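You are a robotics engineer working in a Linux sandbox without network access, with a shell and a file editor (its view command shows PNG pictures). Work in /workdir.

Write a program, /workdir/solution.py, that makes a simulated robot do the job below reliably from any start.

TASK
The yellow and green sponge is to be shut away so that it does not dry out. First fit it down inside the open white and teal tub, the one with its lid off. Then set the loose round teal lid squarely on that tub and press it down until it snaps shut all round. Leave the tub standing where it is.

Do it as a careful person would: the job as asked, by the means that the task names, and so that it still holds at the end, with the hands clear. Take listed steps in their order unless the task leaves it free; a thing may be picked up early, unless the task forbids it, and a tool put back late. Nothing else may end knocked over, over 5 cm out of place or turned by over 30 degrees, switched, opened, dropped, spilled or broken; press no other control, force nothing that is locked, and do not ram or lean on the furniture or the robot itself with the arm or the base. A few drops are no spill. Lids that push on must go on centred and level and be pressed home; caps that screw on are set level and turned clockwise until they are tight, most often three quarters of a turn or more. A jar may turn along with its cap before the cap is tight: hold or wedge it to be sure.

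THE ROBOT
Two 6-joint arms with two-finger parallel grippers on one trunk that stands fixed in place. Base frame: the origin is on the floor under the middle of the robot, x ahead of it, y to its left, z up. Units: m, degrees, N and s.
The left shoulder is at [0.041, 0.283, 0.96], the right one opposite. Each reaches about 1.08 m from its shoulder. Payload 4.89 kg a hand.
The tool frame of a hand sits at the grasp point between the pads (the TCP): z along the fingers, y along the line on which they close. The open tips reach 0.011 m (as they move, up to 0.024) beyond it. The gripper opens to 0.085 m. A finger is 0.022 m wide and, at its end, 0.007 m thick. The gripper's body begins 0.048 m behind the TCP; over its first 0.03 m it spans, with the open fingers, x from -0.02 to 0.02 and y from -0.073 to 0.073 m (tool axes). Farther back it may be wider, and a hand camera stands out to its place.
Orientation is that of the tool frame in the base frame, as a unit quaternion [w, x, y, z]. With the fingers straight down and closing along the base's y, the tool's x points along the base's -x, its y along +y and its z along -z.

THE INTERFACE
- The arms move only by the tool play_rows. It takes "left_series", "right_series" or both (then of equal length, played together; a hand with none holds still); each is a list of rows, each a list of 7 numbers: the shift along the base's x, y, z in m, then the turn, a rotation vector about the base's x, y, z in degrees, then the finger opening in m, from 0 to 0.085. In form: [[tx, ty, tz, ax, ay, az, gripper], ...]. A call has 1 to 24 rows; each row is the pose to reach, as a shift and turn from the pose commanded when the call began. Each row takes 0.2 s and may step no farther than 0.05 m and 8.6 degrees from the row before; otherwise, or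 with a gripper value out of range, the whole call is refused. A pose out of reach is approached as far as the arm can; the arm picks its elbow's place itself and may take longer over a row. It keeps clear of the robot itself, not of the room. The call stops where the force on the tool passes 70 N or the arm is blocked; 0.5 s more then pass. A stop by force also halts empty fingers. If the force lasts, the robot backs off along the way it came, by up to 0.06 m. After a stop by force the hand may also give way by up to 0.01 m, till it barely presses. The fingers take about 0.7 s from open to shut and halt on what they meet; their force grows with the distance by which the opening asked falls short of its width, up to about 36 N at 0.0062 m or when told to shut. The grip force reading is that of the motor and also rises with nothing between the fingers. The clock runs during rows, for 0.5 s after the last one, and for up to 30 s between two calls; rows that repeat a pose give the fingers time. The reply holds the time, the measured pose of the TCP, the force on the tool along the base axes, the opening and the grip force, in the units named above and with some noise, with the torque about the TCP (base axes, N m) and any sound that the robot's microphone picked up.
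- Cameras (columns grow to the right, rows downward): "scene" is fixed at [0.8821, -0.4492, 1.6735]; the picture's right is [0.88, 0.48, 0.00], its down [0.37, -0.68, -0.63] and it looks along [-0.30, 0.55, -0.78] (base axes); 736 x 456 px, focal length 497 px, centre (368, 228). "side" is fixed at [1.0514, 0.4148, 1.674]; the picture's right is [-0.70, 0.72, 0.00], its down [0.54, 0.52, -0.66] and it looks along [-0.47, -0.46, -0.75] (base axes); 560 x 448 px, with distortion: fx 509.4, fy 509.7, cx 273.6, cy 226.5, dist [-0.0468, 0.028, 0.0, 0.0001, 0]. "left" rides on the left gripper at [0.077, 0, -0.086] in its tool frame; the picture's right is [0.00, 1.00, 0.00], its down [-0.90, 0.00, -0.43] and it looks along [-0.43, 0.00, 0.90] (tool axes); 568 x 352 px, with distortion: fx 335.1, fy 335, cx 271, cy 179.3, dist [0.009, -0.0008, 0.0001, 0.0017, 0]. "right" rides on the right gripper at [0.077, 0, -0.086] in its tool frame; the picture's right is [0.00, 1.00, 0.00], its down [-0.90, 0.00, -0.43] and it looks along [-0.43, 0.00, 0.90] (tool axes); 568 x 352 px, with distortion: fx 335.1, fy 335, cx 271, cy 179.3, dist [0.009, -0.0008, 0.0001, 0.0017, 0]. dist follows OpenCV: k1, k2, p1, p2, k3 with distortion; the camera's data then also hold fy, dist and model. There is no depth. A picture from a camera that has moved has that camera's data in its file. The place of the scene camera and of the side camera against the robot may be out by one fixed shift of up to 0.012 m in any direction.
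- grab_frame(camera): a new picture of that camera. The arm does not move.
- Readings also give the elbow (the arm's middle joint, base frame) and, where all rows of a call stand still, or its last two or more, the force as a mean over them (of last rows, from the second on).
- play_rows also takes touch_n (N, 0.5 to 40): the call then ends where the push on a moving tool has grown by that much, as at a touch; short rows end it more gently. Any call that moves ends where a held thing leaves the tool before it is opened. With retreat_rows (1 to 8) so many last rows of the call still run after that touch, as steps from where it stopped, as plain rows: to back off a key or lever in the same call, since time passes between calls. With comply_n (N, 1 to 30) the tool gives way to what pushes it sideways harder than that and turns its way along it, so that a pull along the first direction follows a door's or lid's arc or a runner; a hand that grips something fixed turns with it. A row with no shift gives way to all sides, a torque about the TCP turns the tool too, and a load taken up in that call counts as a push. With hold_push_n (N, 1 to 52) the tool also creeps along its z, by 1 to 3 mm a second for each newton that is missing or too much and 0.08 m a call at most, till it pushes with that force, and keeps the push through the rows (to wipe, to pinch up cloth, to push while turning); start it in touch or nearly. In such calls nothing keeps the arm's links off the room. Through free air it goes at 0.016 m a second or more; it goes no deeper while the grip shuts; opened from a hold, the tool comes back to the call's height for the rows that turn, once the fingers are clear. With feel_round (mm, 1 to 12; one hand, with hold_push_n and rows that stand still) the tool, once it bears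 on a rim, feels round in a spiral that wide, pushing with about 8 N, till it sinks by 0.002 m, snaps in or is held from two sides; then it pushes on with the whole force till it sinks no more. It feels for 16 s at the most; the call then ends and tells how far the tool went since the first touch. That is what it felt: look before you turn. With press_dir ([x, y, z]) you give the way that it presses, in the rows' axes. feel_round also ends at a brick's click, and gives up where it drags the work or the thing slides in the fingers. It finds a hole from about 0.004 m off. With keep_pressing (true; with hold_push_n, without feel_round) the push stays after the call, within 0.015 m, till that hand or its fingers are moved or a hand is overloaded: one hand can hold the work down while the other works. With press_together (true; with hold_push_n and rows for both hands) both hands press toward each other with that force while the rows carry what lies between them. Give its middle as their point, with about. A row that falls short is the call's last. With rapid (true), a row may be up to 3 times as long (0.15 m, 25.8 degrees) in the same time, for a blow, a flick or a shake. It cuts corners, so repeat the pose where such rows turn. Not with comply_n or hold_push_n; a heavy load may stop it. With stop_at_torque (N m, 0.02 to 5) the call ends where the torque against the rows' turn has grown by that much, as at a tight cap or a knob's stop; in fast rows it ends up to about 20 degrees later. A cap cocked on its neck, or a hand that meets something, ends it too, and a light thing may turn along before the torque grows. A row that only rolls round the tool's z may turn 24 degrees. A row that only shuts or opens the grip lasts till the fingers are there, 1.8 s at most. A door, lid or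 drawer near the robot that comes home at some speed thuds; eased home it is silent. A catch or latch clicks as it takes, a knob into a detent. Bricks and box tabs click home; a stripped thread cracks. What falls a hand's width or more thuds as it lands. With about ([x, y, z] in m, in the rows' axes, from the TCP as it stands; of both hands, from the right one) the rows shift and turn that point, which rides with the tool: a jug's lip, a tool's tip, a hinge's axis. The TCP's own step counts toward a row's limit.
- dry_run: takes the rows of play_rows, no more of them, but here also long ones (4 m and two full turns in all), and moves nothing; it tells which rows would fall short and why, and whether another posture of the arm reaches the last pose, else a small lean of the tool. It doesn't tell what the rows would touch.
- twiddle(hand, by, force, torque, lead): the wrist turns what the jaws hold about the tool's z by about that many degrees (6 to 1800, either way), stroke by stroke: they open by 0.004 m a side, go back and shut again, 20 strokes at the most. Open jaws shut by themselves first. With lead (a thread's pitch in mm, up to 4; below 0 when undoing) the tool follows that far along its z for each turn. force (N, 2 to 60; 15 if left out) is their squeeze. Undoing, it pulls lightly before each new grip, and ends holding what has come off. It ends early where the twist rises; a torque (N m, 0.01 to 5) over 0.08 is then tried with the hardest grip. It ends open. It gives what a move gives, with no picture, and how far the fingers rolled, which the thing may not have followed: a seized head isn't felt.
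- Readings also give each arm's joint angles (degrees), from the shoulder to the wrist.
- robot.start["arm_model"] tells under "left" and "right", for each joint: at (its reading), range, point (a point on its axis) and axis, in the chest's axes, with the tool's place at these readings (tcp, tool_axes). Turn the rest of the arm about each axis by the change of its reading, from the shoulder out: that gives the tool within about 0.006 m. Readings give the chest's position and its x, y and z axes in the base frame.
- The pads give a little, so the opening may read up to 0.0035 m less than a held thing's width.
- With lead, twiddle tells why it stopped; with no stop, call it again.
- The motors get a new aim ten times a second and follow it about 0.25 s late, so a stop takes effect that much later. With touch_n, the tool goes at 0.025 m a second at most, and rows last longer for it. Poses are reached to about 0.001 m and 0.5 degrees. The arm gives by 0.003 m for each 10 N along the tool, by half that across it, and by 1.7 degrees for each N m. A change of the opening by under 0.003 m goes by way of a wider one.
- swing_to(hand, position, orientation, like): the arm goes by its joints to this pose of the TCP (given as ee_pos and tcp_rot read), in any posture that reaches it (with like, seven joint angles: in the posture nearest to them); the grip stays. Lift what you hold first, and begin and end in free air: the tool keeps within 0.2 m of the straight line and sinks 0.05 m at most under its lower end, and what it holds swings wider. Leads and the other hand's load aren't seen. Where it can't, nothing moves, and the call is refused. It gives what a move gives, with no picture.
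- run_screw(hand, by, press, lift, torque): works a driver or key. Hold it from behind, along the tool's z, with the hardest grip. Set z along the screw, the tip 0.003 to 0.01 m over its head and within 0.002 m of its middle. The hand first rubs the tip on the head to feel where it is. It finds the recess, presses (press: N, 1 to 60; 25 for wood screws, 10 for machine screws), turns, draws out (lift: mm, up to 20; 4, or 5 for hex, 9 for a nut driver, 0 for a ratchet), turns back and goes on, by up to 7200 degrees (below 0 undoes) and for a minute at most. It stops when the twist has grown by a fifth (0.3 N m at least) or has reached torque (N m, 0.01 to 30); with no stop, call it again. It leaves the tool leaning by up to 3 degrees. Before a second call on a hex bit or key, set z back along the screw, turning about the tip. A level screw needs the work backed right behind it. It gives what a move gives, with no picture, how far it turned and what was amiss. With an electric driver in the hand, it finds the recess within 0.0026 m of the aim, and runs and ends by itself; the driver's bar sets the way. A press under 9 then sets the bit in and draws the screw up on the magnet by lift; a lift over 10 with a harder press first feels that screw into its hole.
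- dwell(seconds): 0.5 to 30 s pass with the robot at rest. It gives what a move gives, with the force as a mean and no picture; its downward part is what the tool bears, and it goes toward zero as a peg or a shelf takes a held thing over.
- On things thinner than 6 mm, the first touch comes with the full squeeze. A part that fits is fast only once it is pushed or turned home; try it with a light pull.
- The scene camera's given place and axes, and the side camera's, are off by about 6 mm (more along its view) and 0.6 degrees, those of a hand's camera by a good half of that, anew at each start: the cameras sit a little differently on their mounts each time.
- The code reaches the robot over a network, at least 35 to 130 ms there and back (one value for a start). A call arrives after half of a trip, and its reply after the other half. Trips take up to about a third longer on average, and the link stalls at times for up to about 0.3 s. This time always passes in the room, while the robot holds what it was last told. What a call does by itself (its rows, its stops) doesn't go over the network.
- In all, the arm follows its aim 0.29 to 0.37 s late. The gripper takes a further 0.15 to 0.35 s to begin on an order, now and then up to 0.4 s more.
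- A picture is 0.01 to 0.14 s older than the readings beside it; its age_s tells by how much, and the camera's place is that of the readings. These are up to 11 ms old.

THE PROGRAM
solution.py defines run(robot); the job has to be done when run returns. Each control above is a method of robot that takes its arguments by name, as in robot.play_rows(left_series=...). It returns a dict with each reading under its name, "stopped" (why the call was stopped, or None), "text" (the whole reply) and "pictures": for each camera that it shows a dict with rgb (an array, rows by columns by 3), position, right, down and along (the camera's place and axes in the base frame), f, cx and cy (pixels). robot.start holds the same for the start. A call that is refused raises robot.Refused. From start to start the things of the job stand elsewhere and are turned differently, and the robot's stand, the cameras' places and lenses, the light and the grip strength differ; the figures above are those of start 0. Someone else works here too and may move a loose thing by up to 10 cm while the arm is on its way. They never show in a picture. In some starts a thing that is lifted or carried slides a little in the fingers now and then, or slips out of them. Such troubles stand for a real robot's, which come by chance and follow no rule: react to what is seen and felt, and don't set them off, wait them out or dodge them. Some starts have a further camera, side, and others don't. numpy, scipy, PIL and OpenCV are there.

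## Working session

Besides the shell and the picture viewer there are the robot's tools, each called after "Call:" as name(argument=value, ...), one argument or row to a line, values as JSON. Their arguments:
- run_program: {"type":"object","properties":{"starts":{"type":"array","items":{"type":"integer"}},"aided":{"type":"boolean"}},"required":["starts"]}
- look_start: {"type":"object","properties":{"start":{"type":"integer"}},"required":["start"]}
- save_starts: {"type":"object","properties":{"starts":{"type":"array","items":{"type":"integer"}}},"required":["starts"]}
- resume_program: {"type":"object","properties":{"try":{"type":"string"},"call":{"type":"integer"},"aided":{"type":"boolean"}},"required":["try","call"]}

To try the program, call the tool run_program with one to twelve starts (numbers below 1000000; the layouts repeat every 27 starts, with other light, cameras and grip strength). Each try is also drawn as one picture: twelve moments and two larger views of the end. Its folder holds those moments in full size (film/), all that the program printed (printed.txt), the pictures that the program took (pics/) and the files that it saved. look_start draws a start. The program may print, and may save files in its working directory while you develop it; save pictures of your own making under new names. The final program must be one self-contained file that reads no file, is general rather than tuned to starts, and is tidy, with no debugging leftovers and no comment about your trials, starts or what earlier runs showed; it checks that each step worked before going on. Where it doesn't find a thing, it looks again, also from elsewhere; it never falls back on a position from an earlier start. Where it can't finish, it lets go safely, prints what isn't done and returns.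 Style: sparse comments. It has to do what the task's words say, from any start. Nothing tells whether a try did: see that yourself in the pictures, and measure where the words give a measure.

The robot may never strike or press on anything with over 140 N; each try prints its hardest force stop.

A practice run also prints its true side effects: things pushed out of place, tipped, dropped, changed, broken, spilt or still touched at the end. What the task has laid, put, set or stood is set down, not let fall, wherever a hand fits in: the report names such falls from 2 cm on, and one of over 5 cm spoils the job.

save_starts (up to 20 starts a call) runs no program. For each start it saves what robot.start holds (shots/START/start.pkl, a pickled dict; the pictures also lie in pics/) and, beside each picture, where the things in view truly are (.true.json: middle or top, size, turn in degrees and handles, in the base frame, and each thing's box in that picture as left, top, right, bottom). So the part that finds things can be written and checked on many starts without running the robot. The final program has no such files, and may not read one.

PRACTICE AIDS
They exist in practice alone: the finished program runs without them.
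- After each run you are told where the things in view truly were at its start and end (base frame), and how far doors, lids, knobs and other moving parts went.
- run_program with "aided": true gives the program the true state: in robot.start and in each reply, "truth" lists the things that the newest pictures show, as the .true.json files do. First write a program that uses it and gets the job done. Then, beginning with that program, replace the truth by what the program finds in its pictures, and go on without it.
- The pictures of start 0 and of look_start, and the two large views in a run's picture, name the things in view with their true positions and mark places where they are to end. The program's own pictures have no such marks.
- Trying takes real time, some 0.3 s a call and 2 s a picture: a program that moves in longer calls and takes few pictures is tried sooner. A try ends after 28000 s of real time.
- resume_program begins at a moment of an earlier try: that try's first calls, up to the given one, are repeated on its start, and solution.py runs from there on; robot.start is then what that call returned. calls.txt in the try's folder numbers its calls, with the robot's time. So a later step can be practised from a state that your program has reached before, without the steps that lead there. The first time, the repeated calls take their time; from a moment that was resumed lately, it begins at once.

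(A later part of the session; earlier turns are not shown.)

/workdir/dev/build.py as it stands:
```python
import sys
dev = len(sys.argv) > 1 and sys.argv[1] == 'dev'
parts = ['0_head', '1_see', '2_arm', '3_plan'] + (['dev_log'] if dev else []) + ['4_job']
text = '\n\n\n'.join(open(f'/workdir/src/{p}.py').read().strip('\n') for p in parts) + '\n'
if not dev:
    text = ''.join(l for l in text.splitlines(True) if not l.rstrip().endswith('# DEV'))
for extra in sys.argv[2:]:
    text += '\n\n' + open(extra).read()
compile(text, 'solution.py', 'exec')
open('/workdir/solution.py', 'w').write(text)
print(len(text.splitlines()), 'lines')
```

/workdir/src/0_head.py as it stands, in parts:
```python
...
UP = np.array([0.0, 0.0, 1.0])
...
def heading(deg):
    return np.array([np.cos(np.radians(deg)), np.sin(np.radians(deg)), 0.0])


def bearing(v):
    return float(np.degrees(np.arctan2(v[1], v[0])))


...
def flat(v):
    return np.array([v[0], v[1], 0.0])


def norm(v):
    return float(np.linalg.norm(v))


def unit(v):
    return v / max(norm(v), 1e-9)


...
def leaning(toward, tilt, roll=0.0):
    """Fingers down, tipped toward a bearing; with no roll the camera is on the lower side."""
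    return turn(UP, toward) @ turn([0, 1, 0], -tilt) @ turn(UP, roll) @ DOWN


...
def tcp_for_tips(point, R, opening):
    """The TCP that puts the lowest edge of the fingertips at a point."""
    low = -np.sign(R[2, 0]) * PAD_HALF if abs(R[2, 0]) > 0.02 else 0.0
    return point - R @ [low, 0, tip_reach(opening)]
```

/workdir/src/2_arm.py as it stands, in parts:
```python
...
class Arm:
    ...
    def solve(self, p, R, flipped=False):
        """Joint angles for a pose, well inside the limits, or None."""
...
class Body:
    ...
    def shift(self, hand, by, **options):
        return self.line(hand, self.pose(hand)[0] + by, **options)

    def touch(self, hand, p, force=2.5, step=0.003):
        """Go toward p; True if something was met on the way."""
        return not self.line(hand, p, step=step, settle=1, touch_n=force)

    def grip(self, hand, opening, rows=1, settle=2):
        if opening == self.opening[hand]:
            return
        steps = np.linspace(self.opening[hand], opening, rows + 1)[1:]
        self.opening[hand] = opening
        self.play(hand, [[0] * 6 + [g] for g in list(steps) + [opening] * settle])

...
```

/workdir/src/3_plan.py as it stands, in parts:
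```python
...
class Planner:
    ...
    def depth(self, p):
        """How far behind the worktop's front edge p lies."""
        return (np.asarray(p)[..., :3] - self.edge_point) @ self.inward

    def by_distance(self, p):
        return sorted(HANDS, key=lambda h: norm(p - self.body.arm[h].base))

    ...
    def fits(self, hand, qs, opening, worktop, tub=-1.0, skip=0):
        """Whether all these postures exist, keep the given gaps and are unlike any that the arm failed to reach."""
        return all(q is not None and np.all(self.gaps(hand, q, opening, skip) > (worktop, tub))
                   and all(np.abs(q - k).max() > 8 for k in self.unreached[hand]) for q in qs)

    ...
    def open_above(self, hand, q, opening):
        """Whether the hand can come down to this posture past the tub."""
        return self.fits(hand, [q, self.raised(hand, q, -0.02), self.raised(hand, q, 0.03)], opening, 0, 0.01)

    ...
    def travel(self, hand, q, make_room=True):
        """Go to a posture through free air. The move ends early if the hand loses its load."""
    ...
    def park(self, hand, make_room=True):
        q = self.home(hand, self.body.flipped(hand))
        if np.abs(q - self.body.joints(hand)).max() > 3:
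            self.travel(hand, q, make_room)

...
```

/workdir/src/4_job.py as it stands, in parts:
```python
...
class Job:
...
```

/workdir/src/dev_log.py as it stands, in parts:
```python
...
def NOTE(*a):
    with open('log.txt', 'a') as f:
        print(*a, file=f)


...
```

Call:
run_program(
  starts=[891224,9702,500754,55579,310950,411801,912941,516848,58043,129658,196381,713891],
  aided=true,
)

```text
start 891224: the program ran to its end; ended at 260 s after 115 calls; force stops 0; side effects: none; picture: runs/049_start891224/film.png
truly, at the start (base frame, m): sponge middle [0.743, -0.255, 0.874]; stain powder tub middle [0.895, -0.036, 0.921], turned 144.0 degrees
truly, at the end (base frame, m): sponge middle [0.888, -0.032, 0.91]; stain powder tub middle [0.892, -0.036, 0.921], turned 147.0 degrees
truly, parts that move: top drawer slides from 0 (shut) to 440 (open) mm: 0 at the start, 0 to 0 on the way, 0 at the end; second drawer slides from 0 (shut) to 440 (open) mm: 0 at the start, 0 to 0 on the way, 0 at the end; right cupboard door turns from 0 (shut) to 95 (open) degrees: 0 at the start, 0 to 0 on the way, 0 at the end
The sponge is in the tub and the lid has snapped shut.

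start 9702: the program ran to its end; ended at 283 s after 125 calls; force stops 0; side effects: none; picture: runs/049_start9702/film.png
truly, at the start (base frame, m): sponge middle [0.825, -0.27, 0.874]; stain powder tub middle [0.895, 0.02, 0.921], turned -117.0 degrees
truly, at the end (base frame, m): sponge middle [0.886, 0.027, 0.91]; stain powder tub middle [0.892, 0.021, 0.921], turned -118.0 degrees
truly, parts that move: top drawer slides from 0 (shut) to 440 (open) mm: 0 at the start, 0 to 0 on the way, 0 at the end; right cupboard door turns from 0 (shut) to 95 (open) degrees: 0 at the start, 0 to 0 on the way, 0 at the end
The sponge is in the tub and the lid has snapped shut.

start 500754: the program ran to its end; ended at 251 s after 116 calls; force stops 0; side effects: none; picture: runs/049_start500754/film.png
truly, at the start (base frame, m): sponge middle [0.712, -0.135, 0.874]; stain powder tub middle [0.703, 0.108, 0.921], turned -77.0 degrees
truly, at the end (base frame, m): sponge middle [0.691, 0.101, 0.909]; stain powder tub middle [0.701, 0.104, 0.921], turned -79.0 degrees; lid middle [0.701, 0.104, 0.982], turned -118.0 degrees
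truly, parts that move: top drawer slides from 0 (shut) to 440 (open) mm: 0 at the start, 0 to 0 on the way, 0 at the end; second drawer slides from 0 (shut) to 440 (open) mm: 0 at the start, 0 to 0 on the way, 0 at the end; right cupboard door turns from 0 (shut) to 95 (open) degrees: 0 at the start, 0 to 0 on the way, 0 at the end
The sponge is in the tub and the lid has snapped shut.

start 55579: the program ran to its end; ended at 242 s after 113 calls; force stops 0; side effects: none; picture: runs/049_start55579/film.png
truly, at the start (base frame, m): sponge middle [0.727, -0.149, 0.874]; stain powder tub middle [0.723, 0.055, 0.921], turned 30.0 degrees; lid middle [0.77, 0.2, 0.863], turned -90.0 degrees
truly, at the end (base frame, m): sponge middle [0.716, 0.051, 0.909]; stain powder tub middle [0.721, 0.055, 0.921], turned 31.0 degrees; lid middle [0.721, 0.055, 0.982], turned -121.0 degrees
truly, parts that move: top drawer slides from 0 (shut) to 440 (open) mm: 0 at the start, 0 to 0 on the way, 0 at the end; right cupboard door turns from 0 (shut) to 95 (open) degrees: 0 at the start, 0 to 0 on the way, 0 at the end
The sponge is in the tub and the lid has snapped shut.

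start 310950: the program ran to its end; ended at 261 s after 117 calls; force stops 0; side effects: none; picture: runs/049_start310950/film.png
truly, at the start (base frame, m): sponge middle [0.706, -0.201, 0.874]; stain powder tub middle [0.83, 0.093, 0.921], turned 129.0 degrees
truly, at the end (base frame, m): sponge middle [0.824, 0.087, 0.909]; stain powder tub middle [0.83, 0.091, 0.921], turned 130.0 degrees
truly, parts that move: top drawer slides from 0 (shut) to 440 (open) mm: 0 at the start, 0 to 0 on the way, 0 at the end; right cupboard door turns from 0 (shut) to 95 (open) degrees: 0 at the start, 0 to 0 on the way, 0 at the end
The sponge is in the tub and the lid has snapped shut.

start 411801: the program ran to its end; ended at 263 s after 116 calls; force stops 0; side effects: none; picture: runs/049_start411801/film.png
truly, at the start (base frame, m): sponge middle [0.8, -0.111, 0.874]; stain powder tub middle [0.79, 0.054, 0.921], turned 136.0 degrees
truly, at the end (base frame, m): sponge middle [0.78, 0.046, 0.909]; stain powder tub middle [0.79, 0.054, 0.921], turned 135.0 degrees
truly, parts that move: top drawer slides from 0 (shut) to 440 (open) mm: 0 at the start, 0 to 0 on the way, 0 at the end; right cupboard door turns from 0 (shut) to 95 (open) degrees: 0 at the start, 0 to 0 on the way, 0 at the end
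The sponge is in the tub and the lid has snapped shut.

start 912941: the program ran to its end; ended at 240 s after 111 calls; force stops 0; side effects: none; picture: runs/049_start912941/film.png
truly, at the start (base frame, m): sponge middle [0.803, -0.368, 0.874]; stain powder tub middle [0.768, -0.17, 0.921], turned -141.0 degrees
truly, at the end (base frame, m): sponge middle [0.767, -0.18, 0.91]; stain powder tub middle [0.767, -0.175, 0.921], turned -144.0 degrees; lid middle [0.767, -0.175, 0.982], turned -127.0 degrees
truly, parts that move: top drawer slides from 0 (shut) to 440 (open) mm: 0 at the start, 0 to 0 on the way, 0 at the end; second drawer slides from 0 (shut) to 440 (open) mm: 0 at the start, 0 to 0 on the way, 0 at the end; right cupboard door turns from 0 (shut) to 95 (open) degrees: 0 at the start, 0 to 0 on the way, 0 at the end
The sponge is in the tub and the lid has snapped shut.

start 516848: the program ran to its end; ended at 255 s after 114 calls; force stops 0; side effects: none; picture: runs/049_start516848/film.png
truly, at the start (base frame, m): sponge middle [0.847, -0.164, 0.874]; stain powder tub middle [0.808, 0.068, 0.921], turned 46.0 degrees
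truly, at the end (base frame, m): sponge middle [0.796, 0.065, 0.91]; stain powder tub middle [0.805, 0.067, 0.921], turned 46.0 degrees
truly, parts that move: top drawer slides from 0 (shut) to 440 (open) mm: 0 at the start, 0 to 0 on the way, 0 at the end; right cupboard door turns from 0 (shut) to 95 (open) degrees: 0 at the start, 0 to 0 on the way, 0 at the end
The sponge is in the tub and the lid has snapped shut.

start 58043: the program ran to its end; ended at 319 s after 143 calls; force stops 0; side effects: none; picture: runs/049_start58043/film.png
truly, at the start (base frame, m): sponge middle [0.905, -0.262, 0.874]; stain powder tub middle [0.889, -0.08, 0.921], turned 50.0 degrees
truly, at the end (base frame, m): sponge middle [0.879, -0.085, 0.909]; stain powder tub middle [0.887, -0.081, 0.921], turned 51.0 degrees
truly, parts that move: top drawer slides from 0 (shut) to 440 (open) mm: 0 at the start, 0 to 0 on the way, 0 at the end; second drawer slides from 0 (shut) to 440 (open) mm: 0 at the start, 0 to 0 on the way, 0 at the end; right cupboard door turns from 0 (shut) to 95 (open) degrees: 0 at the start, 0 to 0 on the way, 0 at the end
The sponge is in the tub and the lid has snapped shut.

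start 129658: the program ran to its end; ended at 319 s after 137 calls; force stops 0; side effects: none; picture: runs/049_start129658/film.png
truly, at the start (base frame, m): sponge middle [0.924, -0.208, 0.874]; stain powder tub middle [0.87, -0.04, 0.921], turned 2.0 degrees
truly, at the end (base frame, m): sponge middle [0.856, -0.044, 0.909]; stain powder tub middle [0.867, -0.041, 0.921], turned 2.0 degrees
truly, parts that move: top drawer slides from 0 (shut) to 440 (open) mm: 0 at the start, 0 to 0 on the way, 0 at the end; second drawer slides from 0 (shut) to 440 (open) mm: 0 at the start, 0 to 0 on the way, 0 at the end; right cupboard door turns from 0 (shut) to 95 (open) degrees: 0 at the start, 0 to 0 on the way, 0 at the end
The sponge is in the tub and the lid has snapped shut.

start 196381: the program ran to its end; ended at 265 s after 115 calls; force stops 0; side effects: none; picture: runs/049_start196381/film.png
truly, at the start (base frame, m): sponge middle [0.866, -0.474, 0.874]; stain powder tub middle [0.945, -0.091, 0.921], turned 27.0 degrees
truly, at the end (base frame, m): sponge middle [0.932, -0.099, 0.909]; stain powder tub middle [0.94, -0.095, 0.921], turned 26.0 degrees
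truly, parts that move: top drawer slides from 0 (shut) to 440 (open) mm: 0 at the start, 0 to 0 on the way, 0 at the end; second drawer slides from 0 (shut) to 440 (open) mm: 0 at the start, 0 to 0 on the way, 0 at the end; right cupboard door turns from 0 (shut) to 95 (open) degrees: 0 at the start, 0 to 0 on the way, 0 at the end
The sponge is in the tub and the lid has snapped shut.

start 713891: the program ran to its end; ended at 291 s after 128 calls; force stops 0; side effects: none; picture: runs/049_start713891/film.png
truly, at the start (base frame, m): sponge middle [0.913, -0.165, 0.874]; stain powder tub middle [0.841, 0.048, 0.921], turned 100.0 degrees
truly, at the end (base frame, m): sponge middle [0.833, 0.048, 0.909]; stain powder tub middle [0.842, 0.048, 0.921], turned 98.0 degrees
truly, parts that move: top drawer slides from 0 (shut) to 440 (open) mm: 0 at the start, 0 to 0 on the way, 0 at the end; right cupboard door turns from 0 (shut) to 95 (open) degrees: 0 at the start, 0 to 0 on the way, 0 at the end
The sponge is in the tub and the lid has snapped shut.
```

```bash
cd /workdir && for d in runs/049_*; do echo $d short=$(grep -c "out of reach" $d/log.txt) trouble=$(grep -c "^trouble" $d/log.txt) plans=$(grep -c "^plan" $d/log.txt) jam=$(grep -c "^jam" $d/log.txt) nudges=$(grep -c "^nudge" $d/log.txt) maxq4=$(grep -oE "q4=[0-9]+" $d/log.txt | cut -d= -f2 | sort -n | tail -1); done; grep -h "out of reach" runs/049_*/log.txt | cut -c1-300; echo; grep -nE "^plan|^mouth|^jam|^press|^nudge|^table|^edge|droop|^  rim|^  sponge" runs/049_start9702/log.txt | cut -c1-160; echo; grep -B6 -A14 "^jam" runs/048_start885103/log.txt | cut -c1-230 | head -50
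```

```text
runs/049_start129658 short=0 trouble=0 plans=2 jam=2 nudges=1 maxq4=106
runs/049_start196381 short=0 trouble=0 plans=1 jam=0 nudges=1 maxq4=110
runs/049_start310950 short=0 trouble=0 plans=1 jam=0 nudges=1 maxq4=98
runs/049_start411801 short=0 trouble=0 plans=1 jam=0 nudges=1 maxq4=97
runs/049_start500754 short=0 trouble=0 plans=1 jam=0 nudges=1 maxq4=135
runs/049_start516848 short=0 trouble=0 plans=1 jam=0 nudges=1 maxq4=135
runs/049_start55579 short=0 trouble=0 plans=1 jam=0 nudges=1 maxq4=134
runs/049_start58043 short=0 trouble=0 plans=3 jam=0 nudges=1 maxq4=107
runs/049_start713891 short=0 trouble=0 plans=1 jam=0 nudges=1 maxq4=119
runs/049_start891224 short=0 trouble=0 plans=1 jam=0 nudges=1 maxq4=140
runs/049_start912941 short=0 trouble=0 plans=1 jam=0 nudges=1 maxq4=116
runs/049_start9702 short=0 trouble=0 plans=1 jam=1 nudges=1 maxq4=98

10:  rim [0.8944 0.0213 0.9805] 0.9583333333333334
14:  sponge [ 0.8278 -0.2697  0.871 ] 96.13544835905371 [0. 0. 1.] 0.9338983297348022
15:plan ('left', np.float64(18.850668837782358), 50.0) 25.000000000000004 False
20:  sponge [ 0.8257 -0.2702  0.871 ] 96.5923905468834 [0. 0. 1.] 0.9450600743293762
33:  rim [0.8943 0.0195 0.9807] 0.75
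37:jam 0.068 0.0665
52:  rim [0.8907 0.023  0.9805] 0.9305555555555556
53:mouth 0.001643 0.0
65:edge [0.68   0.2493 0.864 ]
76:table error 0.002860028760443001 True 0.0 0.5
100:  rim [0.891  0.0212 0.9807] 0.9722222222222222
102:  droop 3
105:  droop 3
115:nudge left [-0.0184  0.0083  0.    ] [-0.9444  0.3288  0.    ] [ 12.8944  33.8119  92.647   36.4571 -78.7229   0.0008]
136:press 20 True 0.001374435883156222
140:press 20 False 0.001374435883156222
144:press 20 False 0.001374435883156222
148:press 20 False 0.001174435883156244
152:press 20 False 0.001374435883156222

  #22 56.4 r 7  [0.8566, 0.0695, 1.0928] F [-0.4, -0.1, -0.1] w 0.0322 7.3 q4=85  sponge[0.858, 0.072, 1.043] er tub[0.847, 0.066, 0.921] lid[0.77, 0.25, 0.863] INHAND [19  1 46]
  #23 look left
  rim [0.8453 0.0637 0.981 ] 0.6944444444444444
  #24 62.3 r 24 {'touch_n': 4} [0.8447, 0.0639, 0.9754] F [0.7, -0.3, -0.5] w 0.0322 7.1 q4=85  sponge[0.846, 0.066, 0.925] er tub[0.847, 0.066, 0.921] lid[0.77, 0.25, 0.863] INHAND [19  1 47]
  #25 63.2 r 1 {'touch_n': 4} [0.8447, 0.0639, 0.975] F [0.6, -0.8, 0.4] w 0.0322 7.2 q4=85  sponge[0.846, 0.066, 0.925] er tub[0.847, 0.066, 0.921] lid[0.77, 0.25, 0.863] INHAND [19  1 46]
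  #26 66.2 r 6  [0.8447, 0.0643, 0.9752] F [0.5, 1.3, 1.7] w 0.0653 0.1 q4=85  sponge[0.834, 0.06, 0.91] er tub[0.847, 0.065, 0.921] lid[0.77, 0.25, 0.863] INHAND [38  1 54]
jam 0.068 0.0653
  #27 68.2 r 3  [0.8447, 0.0637, 0.9753] F [0.3, 0.3, 0.2] w 0.0591 0.4 q4=85  sponge[0.834, 0.059, 0.909] er tub[0.847, 0.064, 0.921] lid[0.77, 0.25, 0.863]
  #28 69.7 r 4  [0.8425, 0.0623, 0.9812] F [-0.7, 0.0, -0.1] w 0.0591 0.0 q4=85  sponge[0.834, 0.059, 0.909] er tub[0.847, 0.064, 0.921] lid[0.77, 0.25, 0.863]
  #29 72.3 r 6  [0.8427, 0.0623, 0.9811] F [1.3, 0.1, 0.3] w 0.0663 0.1 q4=85  sponge[0.834, 0.059, 0.909] er tub[0.847, 0.064, 0.921] lid[0.77, 0.25, 0.863]
jam 0.068 0.0663
  #30 73.9 r 3  [0.8427, 0.0623, 0.9811] F [-0.3, 0.4, -0.1] w 0.0602 0.0 q4=85  sponge[0.834, 0.059, 0.909] er tub[0.847, 0.064, 0.921] lid[0.77, 0.25, 0.863]
  #31 75.4 r 4  [0.8395, 0.0606, 0.9859] F [0.6, -0.9, -0.6] w 0.0602 0.2 q4=85  sponge[0.834, 0.059, 0.909] er tub[0.847, 0.064, 0.921] lid[0.77, 0.25, 0.863]
  #32 77.6 r 6  [0.8398, 0.0607, 0.9857] F [1.9, 0.7, -0.6] w 0.0678 0.1 q4=85  sponge[0.834, 0.059, 0.909] er tub[0.847, 0.064, 0.921] lid[0.77, 0.25, 0.863]
  #33 79.4 r 5  [0.8365, 0.0579, 0.996] F [-0.4, 0.3, 0.3] w 0.0682 0.0 q4=85  sponge[0.832, 0.058, 0.909] er tub[0.845, 0.063, 0.921] lid[0.77, 0.25, 0.863]
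  #34 82.0 r 6  [0.8365, 0.058, 0.9959] F [0.0, -0.5, 0.1] w 0.0756 0.1 q4=85  sponge[0.832, 0.058, 0.909] er tub[0.844, 0.063, 0.921] lid[0.77, 0.25, 0.863]
  #35 84.6 r 5  [0.8331, 0.0557, 1.0067] F [-0.8, 0.0, 0.5] w 0.0773 0.0 q4=85  sponge[0.83, 0.057, 0.909] er tub[0.843, 0.062, 0.921] lid[0.77, 0.25, 0.863]
  #36 86.6 r 6  [0.8329, 0.0555, 1.0366] F [0.2, -0.1, -0.1] w 0.0773 0.1 q4=85  sponge[0.83, 0.057, 0.909] er tub[0.843, 0.062, 0.921] lid[0.77, 0.25, 0.863]
  #37 88.8 r 7  [0.8547, 0.0708, 1.0921] F [-0.6, 0.7, -0.1] w 0.0773 0.0 q4=85  sponge[0.83, 0.057, 0.909] er tub[0.843, 0.062, 0.921] lid[0.77, 0.25, 0.863]
  #38 94.7 r 24  [0.499, -0.3608, 1.19] F [-0.5, 0.3, -0.1] w 0.0773 0.1 q4=90  sponge[0.83, 0.057, 0.909] er tub[0.843, 0.062, 0.921] lid[0.77, 0.25, 0.863]
  #39 97.7 l 11  [0.7709, 0.0965, 1.0966] F [0.8, -0.5, 0.3] w 0.0852 0.1 q4=83  sponge[0.83, 0.057, 0.909] er tub[0.843, 0.062, 0.921] lid[0.77, 0.25, 0.863]
  #40 look left
  rim [0.8408 0.0595 0.981 ] 0.9861111111111112
mouth 0.001485 0.0
  #41 101.1 l 11  [0.6918, 0.2652, 0.9753] F [-0.5, 0.6, -0.3] w 0.0852 0.0 q4=81  sponge[0.83, 0.057, 0.909] er tub[0.843, 0.062, 0.921] lid[0.77, 0.25, 0.863]
```

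```bash
cd /workdir && cat dev/fault.py; echo ------; cat dev/fl_high.py; echo ------; cat dev/noside.py; ls runs | cut -d_ -f1 | uniq -c | tr '\n' ' '
```

```text
FAULTS = FAULT_LIST
_init = Job.__init__
def init(self, robot):
    _init(self, robot)
    t = TRUE(robot.start, 'stain powder tub')
    import random
    self.fault = random.Random(str(robot.start['left_ee_pos']) + str(robot.start['right_ee_pos'])).choice(FAULTS)
    self.body.job = self
    print('fault', self.fault)
Job.__init__ = init
def drop(body, hand, wide):
    body.robot.play_rows(**{hand + '_series': [[0] * 6 + [wide]] * 3})
    body.play(hand, [[0] * 6 + [body.opening[hand]]] * 3)
    body.job.fault = None
    NOTE('DROPPED', TRUE(body.reply, 'lid'))
_follow = Body.follow
def follow(self, hand, poses, settle=2, **options):
    job, poses = self.job, list(poses)
    f = job.fault
    if f and self.load[hand] and f.startswith('sponge' if len(self.load[hand]) == 2 else 'lid'):
        for i, (p, R) in enumerate(poses):
            c = p + R @ np.mean([b[:3] for b in self.load[hand]], axis=0)
            d, h = norm(flat(c - job.plan.tub)), c[2] - job.plan.table
            if {'low': h > 0.07, 'high': h > 0.16, 'near': d < 0.1, 'rim': d < 0.045, 'over': d < 0.026}[f.split('_')[1]]:
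                _follow(self, hand, poses[:i + 1], settle=0, **options)
                drop(self, hand, 0.08 if f[0] == 's' else 0.025)
                return False
    return _follow(self, hand, poses, settle, **options)
Body.follow = follow
------
FAULT_LIST = ['lid_high']
------
_binit = Body.__init__
def binit(self, robot):
    _binit(self, robot)
    self.fixed_cameras = ['scene']
Body.__init__ = binit
      1 003       1 004       1 005       1 006       1 007       1 008       1 009       6 010       1 011       1 012       1 013       1 014       1 015      12 016       1 017       1 018      12 019       8 020       1 021       1 022       1 023       1 024       1 025       4 026      10 027       1 028       1 029      12 030      12 031      12 032      12 033      12 034       1 035       6 036      12 037      12 038      12 039       1 040      12 041      12 042       1 043       1 044       1 045       1 046       1 047      12 048      12 049 
```

```bash
cd /workdir && cat > dev/shove.py <<'E'
import random as _random
def shove(job, thing, rng):
    body, plan, eyes = job.body, job.plan, job.eyes
    where = {'sponge': eyes.sponge, 'lid': eyes.lid, 'tub': np.r_[plan.tub[:2], plan.table]}
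    if job.taken_from: del where['sponge']
    rad = dict(tub=.052, sponge=.05, lid=.055)
    at = where[thing]
    for _ in range(400):
        d = heading(rng.uniform(0, 360)) * rng.uniform(.06, .1)
        p = at + d
        if plan.depth(p) < rad[thing] + 0.005 or p[0] > max(0.88, at[0]): continue
        if any(norm(flat(k - where[o])) < rad[o] + rad[thing] + 0.012 for o in where if o != thing for k in np.linspace(at, p, 5)[1:]): continue
        for hand in plan.by_distance(at):
            arm = body.arm[hand]
            if thing == 'tub':
                u = unit(d)
                contact = at - u * 0.075 + UP * 0.035
                if contact[0] > 0.88 or any(norm(flat(contact - where[o])) < 0.09 for o in where if o == 'sponge'): continue
                by = d + u * 0.022
                Rs = [leaning(bearing(u), t, 180) for t in (35, 45)]
                op = 0.035
            else:
                contact = at + UP * (at[2] - plan.table) + (heading(rng.uniform(0, 360)) * 0.012 if thing == 'sponge' else 0)
                by, op = d, 0
                Rs = [leaning(bearing(at - arm.base), t, r) for t in range(0, 40, 9) for r in (0, 180, 90, -90)]
            for R in Rs:
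                start = tcp_for_tips(contact, R, op)
                qs = [arm.solve(k, R) for k in (start + UP * 0.04, *np.linspace(start, start + by, 5))]
                if not plan.fits(hand, qs[:2] if thing == 'tub' else qs, op, 0.012, 0.005, skip=2) or any(q is None for q in qs): continue
                if not plan.open_above(hand, qs[0], op): continue
                body.grip(hand, op)
                plan.travel(hand, qs[0])
                if thing == 'tub':
                    body.touch(hand, start, force=4, step=0.005)
                    body.shift(hand, by, step=0.006)
                    body.shift(hand, -u * 0.04)
                    body.shift(hand, UP * 0.16)
                else:
                    body.touch(hand, start - UP * 0.014, force=3, step=0.003)
                    body.shift(hand, by, step=0.008, hold_push_n=3, press_dir=[0, 0, -1])
                    body.shift(hand, UP * 0.05, step=0.01)
                old = plan.tub
                if thing == 'tub': plan.tub = old + d
                plan.park(hand)
                plan.tub = old
                print('shoved', thing, d[:2].round(3))
                NOTE('SHOVED', thing, d)
                return
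    print('no shove of', thing)
def _after(cls, name, stage):
    old = getattr(cls, name)
    def new(self, *a):
        r = old(self, *a)
        job = JOB[0]
        if job.stage == stage:
            job.stage = None
            shove(job, job.thing, job.rng)
        return r
    setattr(cls, name, new)
JOB = []
_init = Job.__init__
def init(self, robot):
    _init(self, robot)
    JOB[:] = [self]
    self.rng = _random.Random(str(robot.start['left_ee_pos']) + str(robot.start['right_ee_pos']) + SALT)
    self.thing, self.stage = self.rng.choice([('sponge', 'map'), ('sponge', 'map'), ('tub', 'map'), ('tub', 'map'), ('tub', 'stow'), ('lid', 'stow'), ('lid', 'stow')])
    print('stage', self.thing, self.stage)
Job.__init__ = init
_after(Finder, 'map_worktop', 'map')
_after(Job, 'stow_sponge', 'stow')
E
echo "SALT='a'" > /tmp/salt.py; python3 dev/build.py dev /tmp/salt.py dev/shove.py
```

```text
1630 lines
```

Call:
run_program(
  starts=[0,1,2,3,4,5,6,7,8,9,10,11],
  aided=true,
)

```text
start 0: the program ran to its end; ended at 285 s after 127 calls; force stops 0; side effects: none; picture: runs/050_start0/film.png
truly, at the start (base frame, m): sponge middle [0.868, -0.094, 0.874]; stain powder tub middle [0.735, 0.004, 0.921], turned 56.0 degrees
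truly, at the end (base frame, m): sponge middle [0.726, -0.006, 0.909]; stain powder tub middle [0.734, 0.001, 0.921], turned 56.0 degrees
truly, parts that move: top drawer slides from 0 (shut) to 440 (open) mm: 0 at the start, 0 to 0 on the way, 0 at the end; second drawer slides from 0 (shut) to 440 (open) mm: 0 at the start, 0 to 0 on the way, 0 at the end; right cupboard door turns from 0 (shut) to 95 (open) degrees: 0 at the start, 0 to 0 on the way, 0 at the end
stage lid stow
shoved lid [ 0.043 -0.045]
The sponge is in the tub and the lid has snapped shut.

start 1: the program ran to its end; ended at 355 s after 159 calls; force stops 0; side effects: powder tub1 was pushed out of place; picture: runs/050_start1/film.png
truly, at the start (base frame, m): sponge middle [0.896, -0.232, 0.874]; stain powder tub middle [0.863, -0.033, 0.921], turned -112.0 degrees
truly, at the end (base frame, m): sponge middle [0.86, -0.109, 0.909]; stain powder tub middle [0.869, -0.103, 0.921], turned -113.0 degrees
truly, parts that move: top drawer slides from 0 (shut) to 440 (open) mm: 0 at the start, 0 to 0 on the way, 0 at the end; second drawer slides from 0 (shut) to 440 (open) mm: 0 at the start, 0 to 0 on the way, 0 at the end; right cupboard door turns from 0 (shut) to 95 (open) degrees: 0 at the start, 0 to 0 on the way, 0 at the end
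stage tub map
shoved tub [ 0.007 -0.064]
The sponge is in the tub and the lid has snapped shut.

start 2: the program ran to its end; ended at 259 s after 118 calls; force stops 0; side effects: none; picture: runs/050_start2/film.png
truly, at the start (base frame, m): sponge middle [0.963, -0.112, 0.874]; stain powder tub middle [0.928, 0.112, 0.921], turned -8.0 degrees
truly, at the end (base frame, m): sponge middle [0.936, 0.114, 0.909]; stain powder tub middle [0.928, 0.11, 0.921], turned -8.0 degrees
truly, parts that move: top drawer slides from 0 (shut) to 440 (open) mm: 0 at the start, 0 to 0 on the way, 0 at the end; right cupboard door turns from 0 (shut) to 95 (open) degrees: 0 at the start, 0 to 0 on the way, 0 at the end
stage tub map
no shove of tub
The sponge is in the tub and the lid has snapped shut.

start 3: the program ran to its end; ended at 261 s after 115 calls; force stops 0; side effects: none; picture: runs/050_start3/film.png
truly, at the start (base frame, m): sponge middle [0.821, -0.33, 0.874]; stain powder tub middle [0.894, -0.056, 0.921], turned -81.0 degrees
truly, at the end (base frame, m): sponge middle [0.883, -0.062, 0.909]; stain powder tub middle [0.892, -0.056, 0.921], turned -78.0 degrees
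truly, parts that move: top drawer slides from 0 (shut) to 440 (open) mm: 0 at the start, 0 to 0 on the way, 0 at the end; second drawer slides from 0 (shut) to 440 (open) mm: 0 at the start, 0 to 0 on the way, 0 at the end; right cupboard door turns from 0 (shut) to 95 (open) degrees: 0 at the start, 0 to 0 on the way, 0 at the end
stage tub map
no shove of tub
The sponge is in the tub and the lid has snapped shut.

start 4: the program ran to its end; ended at 315 s after 141 calls; force stops 0; side effects: none; picture: runs/050_start4/film.png
truly, at the start (base frame, m): sponge middle [0.924, -0.208, 0.874]; stain powder tub middle [0.87, -0.04, 0.921], turned 2.0 degrees
truly, at the end (base frame, m): sponge middle [0.86, -0.044, 0.909]; stain powder tub middle [0.869, -0.041, 0.921], turned 3.0 degrees
truly, parts that move: top drawer slides from 0 (shut) to 440 (open) mm: 0 at the start, 0 to 0 on the way, 0 at the end; second drawer slides from 0 (shut) to 440 (open) mm: 0 at the start, 0 to 0 on the way, 0 at the end; right cupboard door turns from 0 (shut) to 95 (open) degrees: 0 at the start, 0 to 0 on the way, 0 at the end
stage lid stow
shoved lid [-0.009  0.094]
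The sponge is in the tub and the lid has snapped shut.

start 5: the program ran to its end; ended at 282 s after 127 calls; force stops 0; side effects: powder tub1 was pushed out of place; picture: runs/050_start5/film.png
truly, at the start (base frame, m): sponge middle [0.763, -0.29, 0.874]; stain powder tub middle [0.82, 0.023, 0.921], turned 57.0 degrees
truly, at the end (base frame, m): sponge middle [0.785, -0.075, 0.909]; stain powder tub middle [0.796, -0.072, 0.921], turned 58.0 degrees
truly, parts that move: top drawer slides from 0 (shut) to 440 (open) mm: 0 at the start, 0 to 0 on the way, 0 at the end; right cupboard door turns from 0 (shut) to 95 (open) degrees: 0 at the start, 0 to 0 on the way, 0 at the end
stage tub map
shoved tub [-0.023 -0.085]
The sponge is in the tub and the lid has snapped shut.

start 6: the program ran to its end; ended at 275 s after 119 calls; force stops 0; side effects: none; picture: runs/050_start6/film.png
truly, at the start (base frame, m): sponge middle [0.813, -0.227, 0.874]; stain powder tub middle [0.886, -0.095, 0.921], turned -107.0 degrees
truly, at the end (base frame, m): sponge middle [0.875, -0.105, 0.909]; stain powder tub middle [0.882, -0.098, 0.921], turned -105.0 degrees
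truly, parts that move: top drawer slides from 0 (shut) to 440 (open) mm: 0 at the start, 0 to 0 on the way, 0 at the end; second drawer slides from 0 (shut) to 440 (open) mm: 0 at the start, 0 to 0 on the way, 0 at the end; right cupboard door turns from 0 (shut) to 95 (open) degrees: 0 at the start, 0 to 0 on the way, 0 at the end
stage tub stow
no shove of tub
The sponge is in the tub and the lid has snapped shut.

start 7: the program ran to its end; ended at 282 s after 126 calls; force stops 0; side effects: none; picture: runs/050_start7/film.png
truly, at the start (base frame, m): sponge middle [0.909, -0.138, 0.874]; stain powder tub middle [0.776, 0.083, 0.921], turned -43.0 degrees
truly, at the end (base frame, m): sponge middle [0.769, 0.075, 0.909]; stain powder tub middle [0.776, 0.081, 0.921], turned -45.0 degrees; lid middle [0.776, 0.081, 0.982], turned -116.0 degrees
truly, parts that move: top drawer slides from 0 (shut) to 440 (open) mm: 0 at the start, 0 to 0 on the way, 0 at the end; right cupboard door turns from 0 (shut) to 95 (open) degrees: 0 at the start, 0 to 0 on the way, 0 at the end
stage lid stow
shoved lid [ 0.054 -0.069]
The sponge is in the tub and the lid has snapped shut.

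start 8: the program ran to its end; ended at 283 s after 129 calls; force stops 0; side effects: none; picture: runs/050_start8/film.png
truly, at the start (base frame, m): sponge middle [0.743, -0.255, 0.874]; stain powder tub middle [0.895, -0.036, 0.921], turned 144.0 degrees
truly, at the end (base frame, m): sponge middle [0.887, -0.044, 0.909]; stain powder tub middle [0.897, -0.041, 0.921], turned 144.0 degrees
truly, parts that move: top drawer slides from 0 (shut) to 440 (open) mm: 0 at the start, 0 to 0 on the way, 0 at the end; second drawer slides from 0 (shut) to 440 (open) mm: 0 at the start, 0 to 0 on the way, 0 at the end; right cupboard door turns from 0 (shut) to 95 (open) degrees: 0 at the start, 0 to 0 on the way, 0 at the end
stage lid stow
shoved lid [-0.057  0.064]
The sponge is in the tub and the lid has snapped shut.

start 9: the program ran to its end; ended at 314 s after 134 calls; force stops 0; side effects: none; picture: runs/050_start9/film.png
truly, at the start (base frame, m): sponge middle [0.825, -0.27, 0.874]; stain powder tub middle [0.895, 0.02, 0.921], turned -117.0 degrees
truly, at the end (base frame, m): sponge middle [0.888, 0.025, 0.909]; stain powder tub middle [0.894, 0.018, 0.921], turned -118.0 degrees
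truly, parts that move: top drawer slides from 0 (shut) to 440 (open) mm: 0 at the start, 0 to 0 on the way, 0 at the end; right cupboard door turns from 0 (shut) to 95 (open) degrees: 0 at the start, 0 to 0 on the way, 0 at the end
stage lid stow
shoved lid [-0.032  0.063]
The sponge is in the tub and the lid has snapped shut.

start 10: the program ran to its end; ended at 274 s after 121 calls; force stops 0; side effects: none; picture: runs/050_start10/film.png
truly, at the start (base frame, m): sponge middle [0.866, -0.474, 0.874]; stain powder tub middle [0.945, -0.091, 0.921], turned 27.0 degrees
truly, at the end (base frame, m): sponge middle [0.931, -0.097, 0.909]; stain powder tub middle [0.941, -0.095, 0.921], turned 27.0 degrees
truly, parts that move: top drawer slides from 0 (shut) to 440 (open) mm: 0 at the start, 0 to 0 on the way, 0 at the end; second drawer slides from 0 (shut) to 440 (open) mm: 0 at the start, 0 to 0 on the way, 0 at the end; right cupboard door turns from 0 (shut) to 95 (open) degrees: 0 at the start, 0 to 0 on the way, 0 at the end
stage lid stow
shoved lid [-0.025  0.091]
The sponge is in the tub and the lid has snapped shut.

start 11: the program ran to its end; ended at 311 s after 131 calls; force stops 0; side effects: none; picture: runs/050_start11/film.png
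truly, at the start (base frame, m): sponge middle [0.913, -0.165, 0.874]; stain powder tub middle [0.841, 0.048, 0.921], turned 100.0 degrees
truly, at the end (base frame, m): sponge middle [0.831, 0.048, 0.91]; stain powder tub middle [0.84, 0.048, 0.921], turned 99.0 degrees
truly, parts that move: top drawer slides from 0 (shut) to 440 (open) mm: 0 at the start, 0 to 0 on the way, 0 at the end; second drawer slides from 0 (shut) to 440 (open) mm: 0 at the start, 0 to 0 on the way, 0 at the end; right cupboard door turns from 0 (shut) to 95 (open) degrees: 0 at the start, 0 to 0 on the way, 0 at the end
stage sponge map
shoved sponge [-0.091  0.016]
The sponge is in the tub and the lid has snapped shut.
```

```bash
cd /workdir && for d in runs/050_*; do echo $d short=$(grep -c "out of reach" $d/log.txt) trouble=$(grep -c "^trouble" $d/log.txt) plans=$(grep -c "^plan" $d/log.txt) nudges=$(grep -c "^nudge" $d/log.txt); done | grep -v "short=0 trouble=0 plans=1 nudges=1"; sed -i "s/self.rng.choice(\[.*\])$/self.rng.choice([('sponge', 'map'), ('sponge', 'map'), ('sponge', 'map'), ('tub', 'map'), ('tub', 'stow')])/" dev/shove.py; grep -n "rng.choice" dev/shove.py; python3 dev/build.py dev /tmp/salt.py dev/shove.py
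```

```text
runs/050_start1 short=0 trouble=1 plans=2 nudges=1
runs/050_start4 short=0 trouble=0 plans=2 nudges=1
66:    self.thing, self.stage = self.rng.choice([('sponge', 'map'), ('sponge', 'map'), ('sponge', 'map'), ('tub', 'map'), ('tub', 'stow')])
1630 lines
```

Call:
run_program(
  starts=[12,13,14,15,16,17,18,19,21,23,24,25],
  aided=true,
)

```text
start 12: the program ran to its end; ended at 290 s after 121 calls; force stops 0; side effects: none; picture: runs/051_start12/film.png
truly, at the start (base frame, m): sponge middle [0.712, -0.135, 0.874]; stain powder tub middle [0.703, 0.108, 0.921], turned -77.0 degrees; lid middle [0.77, 0.25, 0.863], turned -90.0 degrees
truly, at the end (base frame, m): sponge middle [0.693, 0.096, 0.909]; stain powder tub middle [0.702, 0.103, 0.921], turned -80.0 degrees; lid middle [0.702, 0.103, 0.982], turned -120.0 degrees
truly, parts that move: top drawer slides from 0 (shut) to 440 (open) mm: 0 at the start, 0 to 0 on the way, 0 at the end; second drawer slides from 0 (shut) to 440 (open) mm: 0 at the start, 0 to 0 on the way, 0 at the end; right cupboard door turns from 0 (shut) to 95 (open) degrees: 0 at the start, 0 to 0 on the way, 0 at the end
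stage sponge map
shoved sponge [ 0.044 -0.068]
The sponge is in the tub and the lid has snapped shut.

start 13: the program ran to its end; ended at 276 s after 120 calls; force stops 0; side effects: none; picture: runs/051_start13/film.png
truly, at the start (base frame, m): sponge middle [0.727, -0.149, 0.874]; stain powder tub middle [0.723, 0.055, 0.921], turned 30.0 degrees
truly, at the end (base frame, m): sponge middle [0.71, 0.05, 0.909]; stain powder tub middle [0.721, 0.052, 0.921], turned 28.0 degrees; lid middle [0.721, 0.052, 0.982], turned -117.0 degrees
truly, parts that move: top drawer slides from 0 (shut) to 440 (open) mm: 0 at the start, 0 to 0 on the way, 0 at the end; second drawer slides from 0 (shut) to 440 (open) mm: 0 at the start, 0 to 0 on the way, 0 at the end; right cupboard door turns from 0 (shut) to 95 (open) degrees: 0 at the start, 0 to 0 on the way, 0 at the end
stage sponge map
shoved sponge [-0.003  0.071]
The sponge is in the tub and the lid has snapped shut.

start 14: the program ran to its end; ended at 287 s after 121 calls; force stops 0; side effects: none; picture: runs/051_start14/film.png
truly, at the start (base frame, m): sponge middle [0.847, -0.164, 0.874]; stain powder tub middle [0.808, 0.068, 0.921], turned 46.0 degrees
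truly, at the end (base frame, m): sponge middle [0.798, 0.062, 0.91]; stain powder tub middle [0.809, 0.065, 0.921], turned 45.0 degrees
truly, parts that move: top drawer slides from 0 (shut) to 440 (open) mm: 0 at the start, 0 to 0 on the way, 0 at the end; second drawer slides from 0 (shut) to 440 (open) mm: 0 at the start, 0 to 0 on the way, 0 at the end; right cupboard door turns from 0 (shut) to 95 (open) degrees: 0 at the start, 0 to 0 on the way, 0 at the end
stage sponge map
shoved sponge [-0.016  0.063]
The sponge is in the tub and the lid has snapped shut.

start 15: the program ran to its end; ended at 289 s after 128 calls; force stops 0; side effects: none; picture: runs/051_start15/film.png
truly, at the start (base frame, m): sponge middle [0.697, -0.12, 0.874]; stain powder tub middle [0.778, 0.031, 0.921], turned 76.0 degrees
truly, at the end (base frame, m): sponge middle [0.765, 0.024, 0.909]; stain powder tub middle [0.777, 0.029, 0.921], turned 75.0 degrees
truly, parts that move: top drawer slides from 0 (shut) to 440 (open) mm: 0 at the start, 0 to 0 on the way, 0 at the end; second drawer slides from 0 (shut) to 440 (open) mm: 0 at the start, 0 to 0 on the way, 0 at the end; right cupboard door turns from 0 (shut) to 95 (open) degrees: 0 at the start, 0 to 0 on the way, 0 at the end
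stage sponge map
shoved sponge [0.061 0.013]
The sponge is in the tub and the lid has snapped shut.

start 16: the program ran to its end; ended at 298 s after 125 calls; force stops 0; side effects: powder tub1 was pushed out of place; picture: runs/051_start16/film.png
truly, at the start (base frame, m): sponge middle [0.839, -0.155, 0.874]; stain powder tub middle [0.847, 0.066, 0.921], turned 68.0 degrees
truly, at the end (base frame, m): sponge middle [0.848, 0.131, 0.909]; stain powder tub middle [0.853, 0.131, 0.921], turned 68.0 degrees
truly, parts that move: top drawer slides from 0 (shut) to 440 (open) mm: 0 at the start, 0 to 0 on the way, 0 at the end; second drawer slides from 0 (shut) to 440 (open) mm: 0 at the start, 0 to 0 on the way, 0 at the end; right cupboard door turns from 0 (shut) to 95 (open) degrees: 0 at the start, 0 to 0 on the way, 0 at the end
stage tub map
shoved tub [0.004 0.062]
The sponge is in the tub and the lid has snapped shut.

start 17: the program ran to its end; ended at 265 s after 121 calls; force stops 0; side effects: none; picture: runs/051_start17/film.png
truly, at the start (base frame, m): sponge middle [0.803, -0.368, 0.874]; stain powder tub middle [0.768, -0.17, 0.921], turned -141.0 degrees
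truly, at the end (base frame, m): sponge middle [0.754, -0.177, 0.909]; stain powder tub middle [0.764, -0.172, 0.921], turned -143.0 degrees; lid middle [0.764, -0.172, 0.982], turned -127.0 degrees
truly, parts that move: top drawer slides from 0 (shut) to 440 (open) mm: 0 at the start, 0 to 0 on the way, 0 at the end; second drawer slides from 0 (shut) to 440 (open) mm: 0 at the start, 0 to 0 on the way, 0 at the end; right cupboard door turns from 0 (shut) to 95 (open) degrees: 0 at the start, 0 to 0 on the way, 0 at the end
stage sponge map
shoved sponge [-0.044 -0.042]
The sponge is in the tub and the lid has snapped shut.

start 18: the program ran to its end; ended at 310 s after 131 calls; force stops 0; side effects: powder tub1 was pushed out of place; picture: runs/051_start18/film.png
truly, at the start (base frame, m): sponge middle [0.706, -0.201, 0.874]; stain powder tub middle [0.83, 0.093, 0.921], turned 129.0 degrees
truly, at the end (base frame, m): sponge middle [0.839, 0.008, 0.909]; stain powder tub middle [0.848, 0.014, 0.921], turned 131.0 degrees
truly, parts that move: top drawer slides from 0 (shut) to 440 (open) mm: 0 at the start, 0 to 0 on the way, 0 at the end; right cupboard door turns from 0 (shut) to 95 (open) degrees: 0 at the start, 0 to 0 on the way, 0 at the end
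stage tub map
shoved tub [ 0.017 -0.066]
The sponge is in the tub and the lid has snapped shut.

start 19: the program ran to its end; ended at 293 s after 129 calls; force stops 0; side effects: none; picture: runs/051_start19/film.png
truly, at the start (base frame, m): sponge middle [0.796, -0.255, 0.874]; stain powder tub middle [0.786, 0.02, 0.921], turned 87.0 degrees
truly, at the end (base frame, m): sponge middle [0.774, 0.013, 0.909]; stain powder tub middle [0.783, 0.02, 0.921], turned 88.0 degrees
truly, parts that move: top drawer slides from 0 (shut) to 440 (open) mm: 0 at the start, 0 to 0 on the way, 0 at the end; second drawer slides from 0 (shut) to 440 (open) mm: 0 at the start, 0 to 0 on the way, 0 at the end; right cupboard door turns from 0 (shut) to 95 (open) degrees: 0 at the start, 0 to 0 on the way, 0 at the end
stage sponge map
shoved sponge [-0.002  0.073]
The sponge is in the tub and the lid has snapped shut.

start 21: the program ran to its end; ended at 290 s after 125 calls; force stops 0; side effects: none; picture: runs/051_start21/film.png
truly, at the start (base frame, m): sponge middle [0.846, -0.383, 0.874]; stain powder tub middle [0.75, 0.03, 0.921], turned 132.0 degrees
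truly, at the end (base frame, m): sponge middle [0.739, 0.025, 0.91]; stain powder tub middle [0.75, 0.028, 0.921], turned 133.0 degrees
truly, parts that move: top drawer slides from 0 (shut) to 440 (open) mm: 0 at the start, 0 to 0 on the way, 0 at the end; second drawer slides from 0 (shut) to 440 (open) mm: 0 at the start, 0 to 0 on the way, 0 at the end; right cupboard door turns from 0 (shut) to 95 (open) degrees: 0 at the start, 0 to 0 on the way, 0 at the end
stage sponge map
shoved sponge [-0.01   0.062]
The sponge is in the tub and the lid has snapped shut.

start 23: the program ran to its end; ended at 287 s after 121 calls; force stops 0; side effects: none; picture: runs/051_start23/film.png
truly, at the start (base frame, m): sponge middle [0.731, -0.208, 0.874]; stain powder tub middle [0.87, 0.009, 0.921], turned -143.0 degrees
truly, at the end (base frame, m): sponge middle [0.862, -0.003, 0.909]; stain powder tub middle [0.869, 0.004, 0.921], turned -142.0 degrees
truly, parts that move: top drawer slides from 0 (shut) to 440 (open) mm: 0 at the start, 0 to 0 on the way, 0 at the end; second drawer slides from 0 (shut) to 440 (open) mm: 0 at the start, 0 to 0 on the way, 0 at the end; right cupboard door turns from 0 (shut) to 95 (open) degrees: 0 at the start, 0 to 0 on the way, 0 at the end
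stage sponge map
shoved sponge [0.081 0.032]
The sponge is in the tub and the lid has snapped shut.

start 24: the program ran to its end; ended at 302 s after 129 calls; force stops 0; side effects: powder tub1 was pushed out of place; picture: runs/051_start24/film.png
truly, at the start (base frame, m): sponge middle [0.8, -0.111, 0.874]; stain powder tub middle [0.79, 0.054, 0.921], turned 136.0 degrees
truly, at the end (base frame, m): sponge middle [0.86, 0.073, 0.909]; stain powder tub middle [0.871, 0.08, 0.921], turned 136.0 degrees
truly, parts that move: top drawer slides from 0 (shut) to 440 (open) mm: 0 at the start, 0 to 0 on the way, 0 at the end; right cupboard door turns from 0 (shut) to 95 (open) degrees: 0 at the start, 0 to 0 on the way, 0 at the end
stage tub stow
shoved tub [0.076 0.025]
The sponge is in the tub and the lid has snapped shut.

start 25: the program ran to its end; ended at 284 s after 122 calls; force stops 0; side effects: none; picture: runs/051_start25/film.png
truly, at the start (base frame, m): sponge middle [0.769, -0.196, 0.874]; stain powder tub middle [0.827, 0.066, 0.921], turned -78.0 degrees
truly, at the end (base frame, m): sponge middle [0.821, 0.06, 0.909]; stain powder tub middle [0.828, 0.063, 0.921], turned -78.0 degrees
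truly, parts that move: top drawer slides from 0 (shut) to 440 (open) mm: 0 at the start, 0 to 0 on the way, 0 at the end; second drawer slides from 0 (shut) to 440 (open) mm: 0 at the start, 0 to 0 on the way, 0 at the end; right cupboard door turns from 0 (shut) to 95 (open) degrees: 0 at the start, 0 to 0 on the way, 0 at the end
stage sponge map
shoved sponge [0.007 0.067]
The sponge is in the tub and the lid has snapped shut.
```

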